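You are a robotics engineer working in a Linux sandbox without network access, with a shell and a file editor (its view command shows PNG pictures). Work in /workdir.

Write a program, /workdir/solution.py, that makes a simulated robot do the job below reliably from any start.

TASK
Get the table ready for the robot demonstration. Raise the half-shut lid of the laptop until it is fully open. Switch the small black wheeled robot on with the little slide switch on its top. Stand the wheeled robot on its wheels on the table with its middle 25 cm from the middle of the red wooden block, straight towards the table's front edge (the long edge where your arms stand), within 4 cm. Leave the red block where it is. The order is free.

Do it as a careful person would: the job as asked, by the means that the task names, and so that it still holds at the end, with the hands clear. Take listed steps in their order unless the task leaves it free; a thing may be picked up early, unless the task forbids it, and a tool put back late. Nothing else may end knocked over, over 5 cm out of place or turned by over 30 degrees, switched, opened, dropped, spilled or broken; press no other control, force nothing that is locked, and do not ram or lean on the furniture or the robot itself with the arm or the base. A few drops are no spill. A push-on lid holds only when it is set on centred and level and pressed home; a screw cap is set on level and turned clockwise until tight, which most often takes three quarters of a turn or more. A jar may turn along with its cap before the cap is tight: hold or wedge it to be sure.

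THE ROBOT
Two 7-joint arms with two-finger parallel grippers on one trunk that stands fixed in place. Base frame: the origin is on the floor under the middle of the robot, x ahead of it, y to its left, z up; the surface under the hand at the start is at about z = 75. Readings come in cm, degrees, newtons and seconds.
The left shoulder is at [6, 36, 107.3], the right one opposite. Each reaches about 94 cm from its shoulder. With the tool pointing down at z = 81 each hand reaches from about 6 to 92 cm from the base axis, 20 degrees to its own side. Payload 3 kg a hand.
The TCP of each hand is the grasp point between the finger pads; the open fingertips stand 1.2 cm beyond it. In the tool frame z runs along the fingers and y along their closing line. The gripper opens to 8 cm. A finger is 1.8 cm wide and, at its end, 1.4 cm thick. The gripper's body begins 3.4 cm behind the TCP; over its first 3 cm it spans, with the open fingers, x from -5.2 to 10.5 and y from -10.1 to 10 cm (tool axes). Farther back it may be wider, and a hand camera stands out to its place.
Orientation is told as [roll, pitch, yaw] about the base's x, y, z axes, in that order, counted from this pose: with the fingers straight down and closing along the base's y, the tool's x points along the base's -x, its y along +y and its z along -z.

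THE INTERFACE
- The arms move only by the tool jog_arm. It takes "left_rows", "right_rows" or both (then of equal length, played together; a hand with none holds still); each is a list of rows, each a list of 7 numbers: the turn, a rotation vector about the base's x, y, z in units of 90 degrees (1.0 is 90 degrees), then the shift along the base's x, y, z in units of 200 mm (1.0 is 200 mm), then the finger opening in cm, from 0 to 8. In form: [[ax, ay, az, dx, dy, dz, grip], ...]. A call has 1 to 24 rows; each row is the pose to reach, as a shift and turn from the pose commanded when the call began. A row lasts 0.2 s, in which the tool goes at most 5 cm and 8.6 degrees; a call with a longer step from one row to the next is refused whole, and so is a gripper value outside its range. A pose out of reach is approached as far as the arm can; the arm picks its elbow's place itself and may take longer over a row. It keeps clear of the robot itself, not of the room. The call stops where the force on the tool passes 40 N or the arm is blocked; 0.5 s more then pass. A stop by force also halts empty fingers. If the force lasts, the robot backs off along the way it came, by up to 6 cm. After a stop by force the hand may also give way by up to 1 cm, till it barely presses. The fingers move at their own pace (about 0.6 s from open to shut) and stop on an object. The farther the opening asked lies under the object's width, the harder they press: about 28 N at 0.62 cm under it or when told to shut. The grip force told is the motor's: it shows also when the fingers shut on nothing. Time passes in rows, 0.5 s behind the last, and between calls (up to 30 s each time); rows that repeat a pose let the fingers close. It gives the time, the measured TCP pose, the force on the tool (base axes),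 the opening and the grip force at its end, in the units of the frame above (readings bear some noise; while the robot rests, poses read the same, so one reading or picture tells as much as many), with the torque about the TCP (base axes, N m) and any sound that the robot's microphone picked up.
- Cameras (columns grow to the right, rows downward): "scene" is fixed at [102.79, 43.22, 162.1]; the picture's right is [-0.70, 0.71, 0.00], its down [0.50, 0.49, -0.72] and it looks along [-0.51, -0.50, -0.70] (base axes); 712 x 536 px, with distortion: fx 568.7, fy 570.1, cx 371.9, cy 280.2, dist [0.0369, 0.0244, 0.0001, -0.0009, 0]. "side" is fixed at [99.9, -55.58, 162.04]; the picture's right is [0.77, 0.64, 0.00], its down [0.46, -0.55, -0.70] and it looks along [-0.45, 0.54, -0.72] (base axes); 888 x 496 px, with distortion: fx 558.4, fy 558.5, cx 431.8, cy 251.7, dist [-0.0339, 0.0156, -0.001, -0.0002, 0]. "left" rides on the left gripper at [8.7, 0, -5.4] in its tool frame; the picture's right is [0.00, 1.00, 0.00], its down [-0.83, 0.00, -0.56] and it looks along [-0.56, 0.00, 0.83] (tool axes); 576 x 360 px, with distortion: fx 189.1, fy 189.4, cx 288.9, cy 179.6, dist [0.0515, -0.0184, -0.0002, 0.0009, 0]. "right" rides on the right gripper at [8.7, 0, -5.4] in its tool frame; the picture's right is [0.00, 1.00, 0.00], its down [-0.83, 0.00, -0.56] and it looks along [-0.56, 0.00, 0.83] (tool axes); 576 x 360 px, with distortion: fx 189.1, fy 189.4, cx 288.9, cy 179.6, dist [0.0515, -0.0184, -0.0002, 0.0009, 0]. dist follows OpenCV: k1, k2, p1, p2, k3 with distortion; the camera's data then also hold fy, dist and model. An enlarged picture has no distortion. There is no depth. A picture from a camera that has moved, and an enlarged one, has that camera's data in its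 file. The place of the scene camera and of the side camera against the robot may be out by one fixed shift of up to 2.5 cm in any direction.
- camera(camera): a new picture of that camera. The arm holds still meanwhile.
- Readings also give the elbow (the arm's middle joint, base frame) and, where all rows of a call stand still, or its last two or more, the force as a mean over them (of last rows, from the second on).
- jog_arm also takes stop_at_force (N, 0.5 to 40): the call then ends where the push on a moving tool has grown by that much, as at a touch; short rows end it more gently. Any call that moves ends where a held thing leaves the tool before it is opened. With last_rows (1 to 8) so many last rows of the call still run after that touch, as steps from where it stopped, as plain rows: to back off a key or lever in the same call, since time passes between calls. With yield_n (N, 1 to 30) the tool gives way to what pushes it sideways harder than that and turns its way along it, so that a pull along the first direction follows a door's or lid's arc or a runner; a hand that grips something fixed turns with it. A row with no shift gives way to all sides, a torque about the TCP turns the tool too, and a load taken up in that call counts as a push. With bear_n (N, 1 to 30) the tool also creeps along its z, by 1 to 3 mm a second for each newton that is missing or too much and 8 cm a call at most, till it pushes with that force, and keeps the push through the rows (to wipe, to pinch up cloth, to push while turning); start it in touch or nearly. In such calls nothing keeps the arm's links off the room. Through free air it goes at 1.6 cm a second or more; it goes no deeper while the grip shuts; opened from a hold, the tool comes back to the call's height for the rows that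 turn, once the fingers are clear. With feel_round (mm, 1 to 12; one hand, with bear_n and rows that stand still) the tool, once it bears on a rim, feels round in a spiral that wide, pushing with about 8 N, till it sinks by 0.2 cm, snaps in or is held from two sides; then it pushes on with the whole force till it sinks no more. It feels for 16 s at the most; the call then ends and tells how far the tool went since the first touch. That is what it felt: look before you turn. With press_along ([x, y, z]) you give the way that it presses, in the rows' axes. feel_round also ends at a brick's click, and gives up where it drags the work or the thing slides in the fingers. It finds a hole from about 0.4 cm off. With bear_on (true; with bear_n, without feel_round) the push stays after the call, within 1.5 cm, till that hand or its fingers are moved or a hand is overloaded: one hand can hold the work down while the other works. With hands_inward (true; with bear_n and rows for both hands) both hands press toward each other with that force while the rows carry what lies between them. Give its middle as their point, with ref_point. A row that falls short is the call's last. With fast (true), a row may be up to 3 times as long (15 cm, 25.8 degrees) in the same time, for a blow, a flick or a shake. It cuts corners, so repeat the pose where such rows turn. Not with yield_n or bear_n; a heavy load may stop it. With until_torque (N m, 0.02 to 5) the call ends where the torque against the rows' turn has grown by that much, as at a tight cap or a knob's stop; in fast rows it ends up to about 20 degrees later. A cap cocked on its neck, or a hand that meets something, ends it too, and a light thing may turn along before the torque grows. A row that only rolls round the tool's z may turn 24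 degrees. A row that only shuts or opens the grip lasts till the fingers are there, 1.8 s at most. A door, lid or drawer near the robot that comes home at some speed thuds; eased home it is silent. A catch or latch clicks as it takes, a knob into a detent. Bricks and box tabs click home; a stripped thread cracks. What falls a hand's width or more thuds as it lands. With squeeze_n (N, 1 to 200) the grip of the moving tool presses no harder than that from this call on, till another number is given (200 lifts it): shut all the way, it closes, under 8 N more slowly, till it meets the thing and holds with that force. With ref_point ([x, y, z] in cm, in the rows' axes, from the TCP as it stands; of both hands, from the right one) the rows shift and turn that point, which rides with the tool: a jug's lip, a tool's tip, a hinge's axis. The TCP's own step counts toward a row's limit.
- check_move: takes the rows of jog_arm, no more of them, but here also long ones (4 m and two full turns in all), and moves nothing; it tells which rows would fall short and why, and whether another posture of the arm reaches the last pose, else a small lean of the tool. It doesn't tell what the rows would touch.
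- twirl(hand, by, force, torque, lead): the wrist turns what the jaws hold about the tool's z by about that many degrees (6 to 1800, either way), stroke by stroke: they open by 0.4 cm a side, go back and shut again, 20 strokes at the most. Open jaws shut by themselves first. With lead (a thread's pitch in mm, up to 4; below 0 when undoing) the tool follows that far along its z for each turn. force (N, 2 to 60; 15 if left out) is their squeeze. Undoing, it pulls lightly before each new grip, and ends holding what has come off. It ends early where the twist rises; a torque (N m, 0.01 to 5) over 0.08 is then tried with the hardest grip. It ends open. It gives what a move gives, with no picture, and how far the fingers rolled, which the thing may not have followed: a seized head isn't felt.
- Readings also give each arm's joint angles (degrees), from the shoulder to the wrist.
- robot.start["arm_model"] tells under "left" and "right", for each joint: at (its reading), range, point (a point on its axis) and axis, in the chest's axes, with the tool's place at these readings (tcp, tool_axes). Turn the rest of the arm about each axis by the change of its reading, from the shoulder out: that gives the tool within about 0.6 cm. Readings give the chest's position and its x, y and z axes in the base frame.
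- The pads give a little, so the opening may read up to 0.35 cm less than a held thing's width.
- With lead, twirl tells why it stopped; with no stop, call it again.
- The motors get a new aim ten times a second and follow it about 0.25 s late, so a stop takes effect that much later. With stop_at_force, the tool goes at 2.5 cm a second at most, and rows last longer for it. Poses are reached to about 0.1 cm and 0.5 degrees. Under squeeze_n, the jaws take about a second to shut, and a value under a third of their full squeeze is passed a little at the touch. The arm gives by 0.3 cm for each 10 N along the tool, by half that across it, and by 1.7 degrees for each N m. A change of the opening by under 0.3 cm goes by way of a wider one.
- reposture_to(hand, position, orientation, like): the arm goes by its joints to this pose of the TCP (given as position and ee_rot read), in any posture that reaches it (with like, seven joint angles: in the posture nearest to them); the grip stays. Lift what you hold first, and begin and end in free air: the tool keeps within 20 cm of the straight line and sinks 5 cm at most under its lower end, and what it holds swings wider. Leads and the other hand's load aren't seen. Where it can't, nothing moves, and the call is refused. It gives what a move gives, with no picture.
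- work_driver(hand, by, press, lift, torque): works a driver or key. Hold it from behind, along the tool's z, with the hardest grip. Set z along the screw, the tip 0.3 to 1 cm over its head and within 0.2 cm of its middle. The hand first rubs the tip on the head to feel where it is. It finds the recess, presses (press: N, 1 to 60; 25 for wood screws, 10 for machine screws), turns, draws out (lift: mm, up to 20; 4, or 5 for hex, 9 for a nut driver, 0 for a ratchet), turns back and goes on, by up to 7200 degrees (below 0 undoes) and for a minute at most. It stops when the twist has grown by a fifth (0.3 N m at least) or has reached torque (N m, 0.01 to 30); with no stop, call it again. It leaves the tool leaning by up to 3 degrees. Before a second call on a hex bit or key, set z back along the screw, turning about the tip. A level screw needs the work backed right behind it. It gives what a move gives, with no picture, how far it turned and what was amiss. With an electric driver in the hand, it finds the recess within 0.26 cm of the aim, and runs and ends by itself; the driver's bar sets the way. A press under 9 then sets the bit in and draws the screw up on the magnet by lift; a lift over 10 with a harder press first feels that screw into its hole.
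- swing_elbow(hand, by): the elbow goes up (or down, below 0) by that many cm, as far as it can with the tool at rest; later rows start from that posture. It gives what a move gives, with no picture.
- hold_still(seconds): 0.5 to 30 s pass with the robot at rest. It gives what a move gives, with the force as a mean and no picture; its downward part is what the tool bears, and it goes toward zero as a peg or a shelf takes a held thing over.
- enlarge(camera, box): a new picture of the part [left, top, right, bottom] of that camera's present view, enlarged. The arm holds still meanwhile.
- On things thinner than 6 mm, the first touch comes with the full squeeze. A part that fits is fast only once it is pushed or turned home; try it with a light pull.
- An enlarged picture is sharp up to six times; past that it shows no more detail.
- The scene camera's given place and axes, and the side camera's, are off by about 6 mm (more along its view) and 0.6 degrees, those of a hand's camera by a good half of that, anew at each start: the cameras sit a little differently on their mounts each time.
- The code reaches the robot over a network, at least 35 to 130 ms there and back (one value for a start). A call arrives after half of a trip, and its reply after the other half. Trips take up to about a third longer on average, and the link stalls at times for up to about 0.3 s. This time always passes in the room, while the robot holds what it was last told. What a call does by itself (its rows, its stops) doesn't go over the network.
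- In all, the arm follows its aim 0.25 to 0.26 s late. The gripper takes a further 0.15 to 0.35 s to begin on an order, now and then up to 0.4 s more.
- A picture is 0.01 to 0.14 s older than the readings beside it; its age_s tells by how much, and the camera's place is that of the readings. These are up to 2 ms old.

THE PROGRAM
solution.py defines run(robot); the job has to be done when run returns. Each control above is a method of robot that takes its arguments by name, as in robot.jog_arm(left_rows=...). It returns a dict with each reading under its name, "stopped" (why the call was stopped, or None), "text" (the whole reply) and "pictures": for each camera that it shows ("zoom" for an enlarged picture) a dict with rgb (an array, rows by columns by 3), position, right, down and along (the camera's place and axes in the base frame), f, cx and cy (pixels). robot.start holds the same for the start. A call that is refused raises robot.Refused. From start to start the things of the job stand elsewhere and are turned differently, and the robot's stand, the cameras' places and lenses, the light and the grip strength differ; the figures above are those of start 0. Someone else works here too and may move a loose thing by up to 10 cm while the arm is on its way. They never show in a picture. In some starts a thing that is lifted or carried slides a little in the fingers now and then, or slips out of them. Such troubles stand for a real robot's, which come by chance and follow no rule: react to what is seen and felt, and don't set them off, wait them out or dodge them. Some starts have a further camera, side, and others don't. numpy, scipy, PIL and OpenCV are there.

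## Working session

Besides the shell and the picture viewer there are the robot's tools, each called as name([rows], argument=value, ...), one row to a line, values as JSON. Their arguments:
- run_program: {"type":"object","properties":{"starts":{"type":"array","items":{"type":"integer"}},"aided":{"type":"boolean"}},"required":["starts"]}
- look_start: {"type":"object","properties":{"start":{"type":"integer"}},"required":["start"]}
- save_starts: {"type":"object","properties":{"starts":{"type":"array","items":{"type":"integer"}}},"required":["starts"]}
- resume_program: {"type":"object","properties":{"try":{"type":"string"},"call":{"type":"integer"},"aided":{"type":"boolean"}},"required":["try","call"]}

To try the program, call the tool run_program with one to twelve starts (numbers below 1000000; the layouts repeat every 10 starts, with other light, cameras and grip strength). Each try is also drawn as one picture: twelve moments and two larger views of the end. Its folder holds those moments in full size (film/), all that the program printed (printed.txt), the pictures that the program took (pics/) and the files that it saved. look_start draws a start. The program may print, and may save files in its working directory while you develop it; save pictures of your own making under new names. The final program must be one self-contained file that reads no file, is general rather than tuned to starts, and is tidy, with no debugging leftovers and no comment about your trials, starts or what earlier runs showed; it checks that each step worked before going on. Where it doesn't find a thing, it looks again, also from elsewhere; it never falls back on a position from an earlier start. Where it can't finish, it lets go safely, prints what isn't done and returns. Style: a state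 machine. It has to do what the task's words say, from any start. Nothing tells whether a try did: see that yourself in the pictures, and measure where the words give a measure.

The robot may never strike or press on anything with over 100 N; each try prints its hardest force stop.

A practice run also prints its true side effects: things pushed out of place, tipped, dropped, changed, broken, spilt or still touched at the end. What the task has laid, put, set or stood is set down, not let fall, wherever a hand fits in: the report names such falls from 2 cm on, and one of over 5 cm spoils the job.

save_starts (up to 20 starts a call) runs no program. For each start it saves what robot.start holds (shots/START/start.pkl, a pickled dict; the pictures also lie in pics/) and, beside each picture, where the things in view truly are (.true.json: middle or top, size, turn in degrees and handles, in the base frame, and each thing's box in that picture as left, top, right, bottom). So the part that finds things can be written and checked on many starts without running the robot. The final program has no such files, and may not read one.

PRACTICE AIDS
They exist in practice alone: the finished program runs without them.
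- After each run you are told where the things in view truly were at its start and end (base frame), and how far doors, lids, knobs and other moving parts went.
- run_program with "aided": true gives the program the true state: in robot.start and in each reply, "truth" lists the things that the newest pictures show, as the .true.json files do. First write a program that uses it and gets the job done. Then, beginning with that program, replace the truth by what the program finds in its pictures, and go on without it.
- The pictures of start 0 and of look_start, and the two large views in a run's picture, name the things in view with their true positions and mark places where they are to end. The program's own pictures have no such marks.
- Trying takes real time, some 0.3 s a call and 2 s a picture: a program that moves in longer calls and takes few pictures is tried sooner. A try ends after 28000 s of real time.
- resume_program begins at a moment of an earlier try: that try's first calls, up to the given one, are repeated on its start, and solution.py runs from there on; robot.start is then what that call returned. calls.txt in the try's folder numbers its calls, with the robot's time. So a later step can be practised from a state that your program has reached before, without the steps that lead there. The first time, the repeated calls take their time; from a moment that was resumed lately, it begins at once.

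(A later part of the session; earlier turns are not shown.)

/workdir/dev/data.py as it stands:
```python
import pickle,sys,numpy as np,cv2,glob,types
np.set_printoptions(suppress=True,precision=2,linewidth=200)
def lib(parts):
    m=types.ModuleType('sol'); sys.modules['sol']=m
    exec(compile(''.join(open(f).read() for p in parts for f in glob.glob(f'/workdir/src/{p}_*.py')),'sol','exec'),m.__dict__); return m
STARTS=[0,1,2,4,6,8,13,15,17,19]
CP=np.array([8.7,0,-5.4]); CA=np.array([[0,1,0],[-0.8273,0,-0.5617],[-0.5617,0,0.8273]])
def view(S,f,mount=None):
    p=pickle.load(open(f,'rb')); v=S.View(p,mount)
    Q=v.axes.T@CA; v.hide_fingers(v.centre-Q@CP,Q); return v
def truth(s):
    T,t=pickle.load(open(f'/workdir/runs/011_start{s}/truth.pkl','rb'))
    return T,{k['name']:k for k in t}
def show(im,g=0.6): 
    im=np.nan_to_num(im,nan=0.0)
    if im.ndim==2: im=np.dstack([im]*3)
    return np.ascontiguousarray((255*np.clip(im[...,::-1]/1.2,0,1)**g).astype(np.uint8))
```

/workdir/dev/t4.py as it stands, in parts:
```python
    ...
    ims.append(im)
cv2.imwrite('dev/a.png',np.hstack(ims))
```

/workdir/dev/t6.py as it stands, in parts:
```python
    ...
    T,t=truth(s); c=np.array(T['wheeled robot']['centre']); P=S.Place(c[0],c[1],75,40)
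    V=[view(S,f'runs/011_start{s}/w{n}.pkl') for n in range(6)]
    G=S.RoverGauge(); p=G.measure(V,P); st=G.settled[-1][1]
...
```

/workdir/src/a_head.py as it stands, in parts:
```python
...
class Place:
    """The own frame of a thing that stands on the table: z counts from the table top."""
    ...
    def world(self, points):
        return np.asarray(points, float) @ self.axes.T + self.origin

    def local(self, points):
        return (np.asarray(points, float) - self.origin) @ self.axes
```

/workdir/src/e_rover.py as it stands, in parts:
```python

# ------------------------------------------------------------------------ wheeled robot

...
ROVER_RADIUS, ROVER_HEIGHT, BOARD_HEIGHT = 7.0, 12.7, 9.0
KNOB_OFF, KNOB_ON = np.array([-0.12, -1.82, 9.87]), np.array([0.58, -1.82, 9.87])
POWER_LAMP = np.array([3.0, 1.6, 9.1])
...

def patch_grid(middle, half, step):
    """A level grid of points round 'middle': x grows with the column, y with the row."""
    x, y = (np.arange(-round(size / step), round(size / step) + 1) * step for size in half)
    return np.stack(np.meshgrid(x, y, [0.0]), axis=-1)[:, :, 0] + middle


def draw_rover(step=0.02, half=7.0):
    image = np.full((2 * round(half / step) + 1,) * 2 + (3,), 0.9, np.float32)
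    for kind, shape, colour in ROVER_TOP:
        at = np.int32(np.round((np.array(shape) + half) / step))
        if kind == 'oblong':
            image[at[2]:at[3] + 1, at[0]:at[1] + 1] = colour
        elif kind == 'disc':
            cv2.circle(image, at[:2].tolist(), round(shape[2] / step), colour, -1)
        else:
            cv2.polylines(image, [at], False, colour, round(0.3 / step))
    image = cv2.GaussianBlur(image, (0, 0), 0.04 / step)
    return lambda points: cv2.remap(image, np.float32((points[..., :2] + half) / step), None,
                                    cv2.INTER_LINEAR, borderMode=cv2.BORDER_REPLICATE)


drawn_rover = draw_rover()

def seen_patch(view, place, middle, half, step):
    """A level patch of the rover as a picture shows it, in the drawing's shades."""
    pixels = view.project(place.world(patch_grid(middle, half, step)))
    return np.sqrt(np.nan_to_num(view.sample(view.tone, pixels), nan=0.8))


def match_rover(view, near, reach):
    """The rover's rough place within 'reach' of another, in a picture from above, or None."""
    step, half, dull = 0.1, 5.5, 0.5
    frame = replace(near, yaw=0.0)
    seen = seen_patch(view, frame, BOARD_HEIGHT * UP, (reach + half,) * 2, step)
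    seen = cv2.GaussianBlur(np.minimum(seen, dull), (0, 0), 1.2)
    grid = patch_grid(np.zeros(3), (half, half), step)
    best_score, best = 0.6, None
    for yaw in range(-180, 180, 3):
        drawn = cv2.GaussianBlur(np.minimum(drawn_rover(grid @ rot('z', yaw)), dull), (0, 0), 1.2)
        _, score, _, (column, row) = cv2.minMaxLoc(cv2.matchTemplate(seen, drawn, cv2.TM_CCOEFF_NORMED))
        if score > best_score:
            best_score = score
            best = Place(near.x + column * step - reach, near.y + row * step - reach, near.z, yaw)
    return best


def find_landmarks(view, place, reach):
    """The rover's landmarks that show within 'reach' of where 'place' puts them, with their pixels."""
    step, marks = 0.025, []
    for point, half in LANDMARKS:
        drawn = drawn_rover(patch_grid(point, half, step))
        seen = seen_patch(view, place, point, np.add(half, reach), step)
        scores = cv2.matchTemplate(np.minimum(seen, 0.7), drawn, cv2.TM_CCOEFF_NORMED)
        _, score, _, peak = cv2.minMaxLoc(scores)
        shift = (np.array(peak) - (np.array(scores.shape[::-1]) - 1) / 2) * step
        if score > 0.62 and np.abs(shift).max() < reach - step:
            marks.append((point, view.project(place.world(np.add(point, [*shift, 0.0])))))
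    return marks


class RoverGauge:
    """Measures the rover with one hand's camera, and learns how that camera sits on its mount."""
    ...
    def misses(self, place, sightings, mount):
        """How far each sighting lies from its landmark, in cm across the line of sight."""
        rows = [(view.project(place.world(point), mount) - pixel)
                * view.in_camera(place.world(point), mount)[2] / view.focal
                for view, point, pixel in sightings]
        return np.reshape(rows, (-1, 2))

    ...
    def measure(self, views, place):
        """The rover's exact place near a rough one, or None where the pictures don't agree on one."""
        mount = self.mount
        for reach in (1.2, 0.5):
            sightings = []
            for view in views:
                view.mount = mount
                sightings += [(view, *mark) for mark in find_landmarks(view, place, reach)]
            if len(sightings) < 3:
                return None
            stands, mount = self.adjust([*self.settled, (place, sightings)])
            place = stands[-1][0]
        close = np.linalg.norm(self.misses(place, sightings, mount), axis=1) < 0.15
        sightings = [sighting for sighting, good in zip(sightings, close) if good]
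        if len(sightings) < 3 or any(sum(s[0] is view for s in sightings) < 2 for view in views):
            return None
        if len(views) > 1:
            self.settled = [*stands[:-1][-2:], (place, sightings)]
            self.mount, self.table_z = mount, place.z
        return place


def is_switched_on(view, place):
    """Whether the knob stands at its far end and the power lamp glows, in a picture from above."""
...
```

```bash
cd /workdir && python - <<'E'
s=open('src/e_rover.py').read()
a=s.index('KNOB_OFF, KNOB_ON'); b=s.index('def patch_grid')
s=s[:a]+'''KNOB_OFF, KNOB_ON = np.array([-0.1, -1.84, 9.87]), np.array([0.6, -1.84, 9.87])
POWER_LAMP = np.array([3.1, 1.64, 9.15])

BLACK, BOARD, GREY, WHITE = (.13, .13, .12), (.18, .2, .15), (.42, .42, .4), (.6, .6, .6)
TEAL, ORANGE, BROWN, BRASS = (.27, .37, .33), (.75, .37, .23), (.4, .25, .21), (.69, .58, .35)
GLOW = (.5, .7, .5)
ROVER_TOP = [       # its look from above: oblongs (x, x, y, y), discs (x, y, radius) and wires
    ('oblong', (-0.8, 4.0, 4.2, 5.0), BLACK), ('oblong', (-0.8, 4.0, -5.0, -4.2), BLACK),
    ('oblong', (-0.8, 3.8, -3.7, 3.7), BLACK), ('oblong', (-4.0, 5.4, -2.8, 3.2), BLACK),
    ('oblong', (-1.15, 4.85, -2.3, 2.3), BOARD), ('oblong', (-2.5, -1.2, -0.6, 0.8), GREY),
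    ('oblong', (-2.5, -1.8, 1.2, 2.6), GREY), ('oblong', (-0.9, 4.6, 0.35, 1.0), TEAL),
    ('oblong', (-0.9, 1.35, -2.3, -1.36), GREY), ('oblong', (3.82, 4.9, -2.37, -1.29), BLACK),
    ('disc', (4.36, -1.83, 0.46), GREY), ('disc', (4.36, -1.83, 0.29), BLACK),
    ('disc', (4.36, -1.83, 0.12), BRASS), ('oblong', (2.25, 2.74, 1.5, 1.84), WHITE),
    ('wire', ((-3.25, -1.85), (-0.9, 0.85)), ORANGE),
    ('wire', ((-5.2, -0.8), (-2.6, -1.3), (0.0, -0.8), (1.5, 0.1), (5.5, 1.0)), BROWN),
    ('wire', ((-3.6, 2.0), (-5.3, 0.5), (-3.6, -0.9)), BLACK)]
LANDMARKS = [       # the socket, the lamp with its neighbour, the switch: middle and half size
    ((4.36, -1.83, 9.58), (0.5, 0.5)), ((2.69, 1.67, 9.16), (0.65, 0.35)),
    ((0.24, -1.83, 9.32), (1.35, 0.62))]


'''+s[b:]
s=s.replace('''def draw_rover(step=0.02, half=7.0):
    image = np.full((2 * round(half / step) + 1,) * 2 + (3,), 0.9, np.float32)
    for kind, shape, colour in ROVER_TOP:''','''def draw_rover(knob, lamp_colour, step=0.02, half=7.0):
    """A function that gives the drawing's shades at a grid of points."""
    image = np.full((2 * round(half / step) + 1,) * 2 + (3,), 0.9, np.float32)
    squares = [('oblong', (x - size, x + size, y - size, y + size), colour) for (x, y, _), size, colour
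               in ((knob, 0.27, BLACK), (POWER_LAMP, 0.13, lamp_colour))]
    for kind, shape, colour in ROVER_TOP + squares:''')
s=s.replace("drawn_rover = draw_rover()","drawn_off, drawn_on = draw_rover(KNOB_OFF, TEAL), draw_rover(KNOB_ON, GLOW)")
s=s.replace("drawn_rover(grid","drawn_off(grid")
s=s.replace('''        drawn = drawn_rover(patch_grid(point, half, step))
        seen = seen_patch(view, place, point, np.add(half, reach), step)
        scores = cv2.matchTemplate(np.minimum(seen, 0.7), drawn, cv2.TM_CCOEFF_NORMED)
''','''        grid = patch_grid(point, half, step)
        seen = np.minimum(seen_patch(view, place, point, np.add(half, reach), step), 0.7)
        scores = np.maximum(*(cv2.matchTemplate(seen, drawn(grid), cv2.TM_CCOEFF_NORMED)
                              for drawn in (drawn_off, drawn_on)))
''')
s=s.replace("if len(sightings) < 3 or any(sum(s[0] is view for s in sightings) < 2 for view in views):","""counts = [sum(sighting[0] is view for sighting in sightings) for view in views]
        if np.mean(counts) < 2 or counts[-1] < 2:""").replace("            if len(sightings) < 3:\n","            if len(sightings) < 2:\n")
open('src/e_rover.py','w').write(s)
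E
cat > dev/t5.py <<'E'
from data import *
import time
S=lib('abcde')
for sub in ([0,1,2,3,4,5],[0,2,4,5],[0,1,3,4],[0,2,3,5],[0,2,5]):
  E=[]
  for s in STARTS:
    T,t=truth(s); c=np.array(T['wheeled robot']['centre']); P=S.Place(c[0],c[1],75,40)
    V=[view(S,f'runs/011_start{s}/w{n}.pkl') for n in sub]
    r=S.match_rover(V[0],S.Place(c[0]+.7,c[1]-.4),3)
    G=S.RoverGauge(); p=G.measure(V,r)
    if p is None: print(s,'none',r); continue
    st=G.settled[-1][1]; m=G.misses(p,st,G.mount)
    E.append([*(P.local(p.world(S.KNOB_OFF))-S.KNOB_OFF),p.yaw-40,np.sqrt((m**2).mean()),len(st),G.mount[2]])
  E=np.array(E); print(sub,'mean',E.mean(0),'sd',E.std(0),'max',np.abs(E[:,:4]).max(0))
v=view(S,'runs/006_start0/a4.pkl'); r=S.match_rover(v,S.Place(54,-9.7),3); G=S.RoverGauge(); p=G.measure([v],r); print(r,p,len(S.find_landmarks(v,p,.5)))
for vv,pp in((v,p),(V[0],G.measure(V[:1],P))):
    f=lambda pt,h:S.seen_patch(vv,pp,pt,(h,h),0.025).reshape(-1,3)
    print(f(S.KNOB_ON,.15).mean(),f(S.KNOB_OFF,.15).mean(),np.percentile(f(S.POWER_LAMP,.2),85,axis=0),S.is_switched_on(vv,pp))
cv2.imwrite('dev/a.png',np.hstack([show(S.seen_patch(v,p,[0,0,9.3],(6,5),.02)**2*1.6,.55),show(S.drawn_on(S.patch_grid([0,0,9.3],(6,5),.02))**2*1.6,.55)]))
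E
python dev/t5.py; cat runs/006_start0/printed.txt | head -30
```

```text
[0, 1, 2, 3, 4, 5] mean [ 0.   -0.    0.01  0.07  0.01 15.2   0.11] sd [0.04 0.05 0.03 0.13 0.   0.4  0.44] max [0.08 0.08 0.07 0.28]
[0, 2, 4, 5] mean [-0.   -0.01  0.01  0.08  0.01 10.2   0.1 ] sd [0.05 0.05 0.03 0.14 0.   0.4  0.44] max [0.08 0.08 0.07 0.31]
0 none Place(x=np.float64(54.1), y=np.float64(-9.6), z=75.0, yaw=42)
1 none Place(x=np.float64(54.400000000000006), y=np.float64(-14.799999999999999), z=75.0, yaw=42)
2 none Place(x=np.float64(54.0), y=np.float64(-5.0), z=75.0, yaw=42)
4 none Place(x=np.float64(53.7), y=np.float64(-9.899999999999999), z=75.0, yaw=42)
8 none Place(x=np.float64(54.2), y=np.float64(0.5), z=75.0, yaw=42)
13 none Place(x=np.float64(54.2), y=np.float64(-9.799999999999999), z=75.0, yaw=42)
19 none Place(x=np.float64(54.5), y=np.float64(-9.5), z=75.0, yaw=42)
[0, 1, 3, 4] mean [-0.04  0.01 -0.02  0.17  0.01 10.   -0.01] sd [0.02 0.04 0.03 0.22 0.   0.   0.32] max [0.07 0.06 0.05 0.37]
[0, 2, 3, 5] mean [ 0.   -0.01  0.02  0.09  0.01 10.9   0.09] sd [0.05 0.05 0.04 0.13 0.   0.3  0.45] max [0.08 0.09 0.08 0.3 ]
[0, 2, 5] mean [-0.   -0.01  0.02  0.07  0.01  8.9   0.09] sd [0.05 0.05 0.04 0.14 0.   0.3  0.45] max [0.08 0.09 0.09 0.3 ]
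Place(x=53.5, y=-10.299999999999999, z=75.0, yaw=39) Place(x=np.float64(53.420935454204326), y=np.float64(-10.305358790537477), z=np.float64(75.0961714416878), yaw=np.float64(38.206491308747985)) 3
0.23666957 0.4923032 [0.92 1.17 1.36] True
0.39343008 0.20445919 [0.42 0.52 0.45] False
pre t 4.4 [ 3.82 -5.17 92.75] [5.2, -19.9, 136.3] F [-0.2 -0.4 -0.7] gap 6.07 0.1  []
1
near t 7.0 [ 2.63 -3.25 87.  ] [5.3, -20.0, 136.1] F [ 0.3 -0.5  0.1] gap 6.07 0.0  []
down t 10.1 [ 2.4  -2.71 85.43] [5.3, -20.0, 136.1] F [-0.1  0.2 -0.7] gap 6.07 0.0  []
[ 2.5  -2.61 85.2 ]
     laptop lid [85.7, -15.3, 83.4] None None 35.0
     robot power switch [55.1, -11.2, 84.6] None None 0.0
     wheeled robot [54.0, -9.7, 81.4] -140.0 0 None
pinch 3 t 13.3 [ 2.38 -2.74 85.45] [5.3, -19.6, 136.5] F [-1.2  0.2  0.3] gap 4.74 2.7  ['heard: click']
     laptop lid [85.7, -15.3, 83.4] None None 35.0
     robot power switch [55.2, -11.0, 84.6] None None 0.7
     wheeled robot [53.7, -9.9, 81.4] -142.0 0 None
pinch 6 t 15.2 [ 2.38 -2.74 85.45] [5.3, -19.6, 136.5] F [ 1.1  0.  -0.6] gap 4.7 5.6  []
     laptop lid [85.7, -15.3, 83.4] None None 35.0
     robot power switch [55.2, -11.0, 84.6] None None 0.7
     wheeled robot [53.7, -9.9, 81.4] -142.0 0 None
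pinch 10 t 17.0 [ 2.38 -2.73 85.45] [5.3, -19.6, 136.5] F [0.8 0.2 0.8] gap 4.69 10.0  []
     laptop lid [85.7, -15.3, 83.4] None None 35.0
     robot power switch [55.2, -11.0, 84.6] None None 0.7
     wheeled robot [53.7, -9.9, 81.4] -142.0 0 None
clock: 17.0
left_position: [58.68, 15.68, 117.17]
left_ee_rot: [0.0, 0.0, 0.0]
left_contact_force: [0.5, 0.4, -0.4]
left_mean force: [0.05, 0.03, 0.2]
left_torque: [0.0, 0.03, -0.01]
left_finger_gap: 8.03
left_gripper_force: 0.1
left_joint angles: [16.5, 0.3, 4.6, 103.3, 0.0, 76.4, 21.1]
left_elbow: [14.1, 33.12, 138.86]
```

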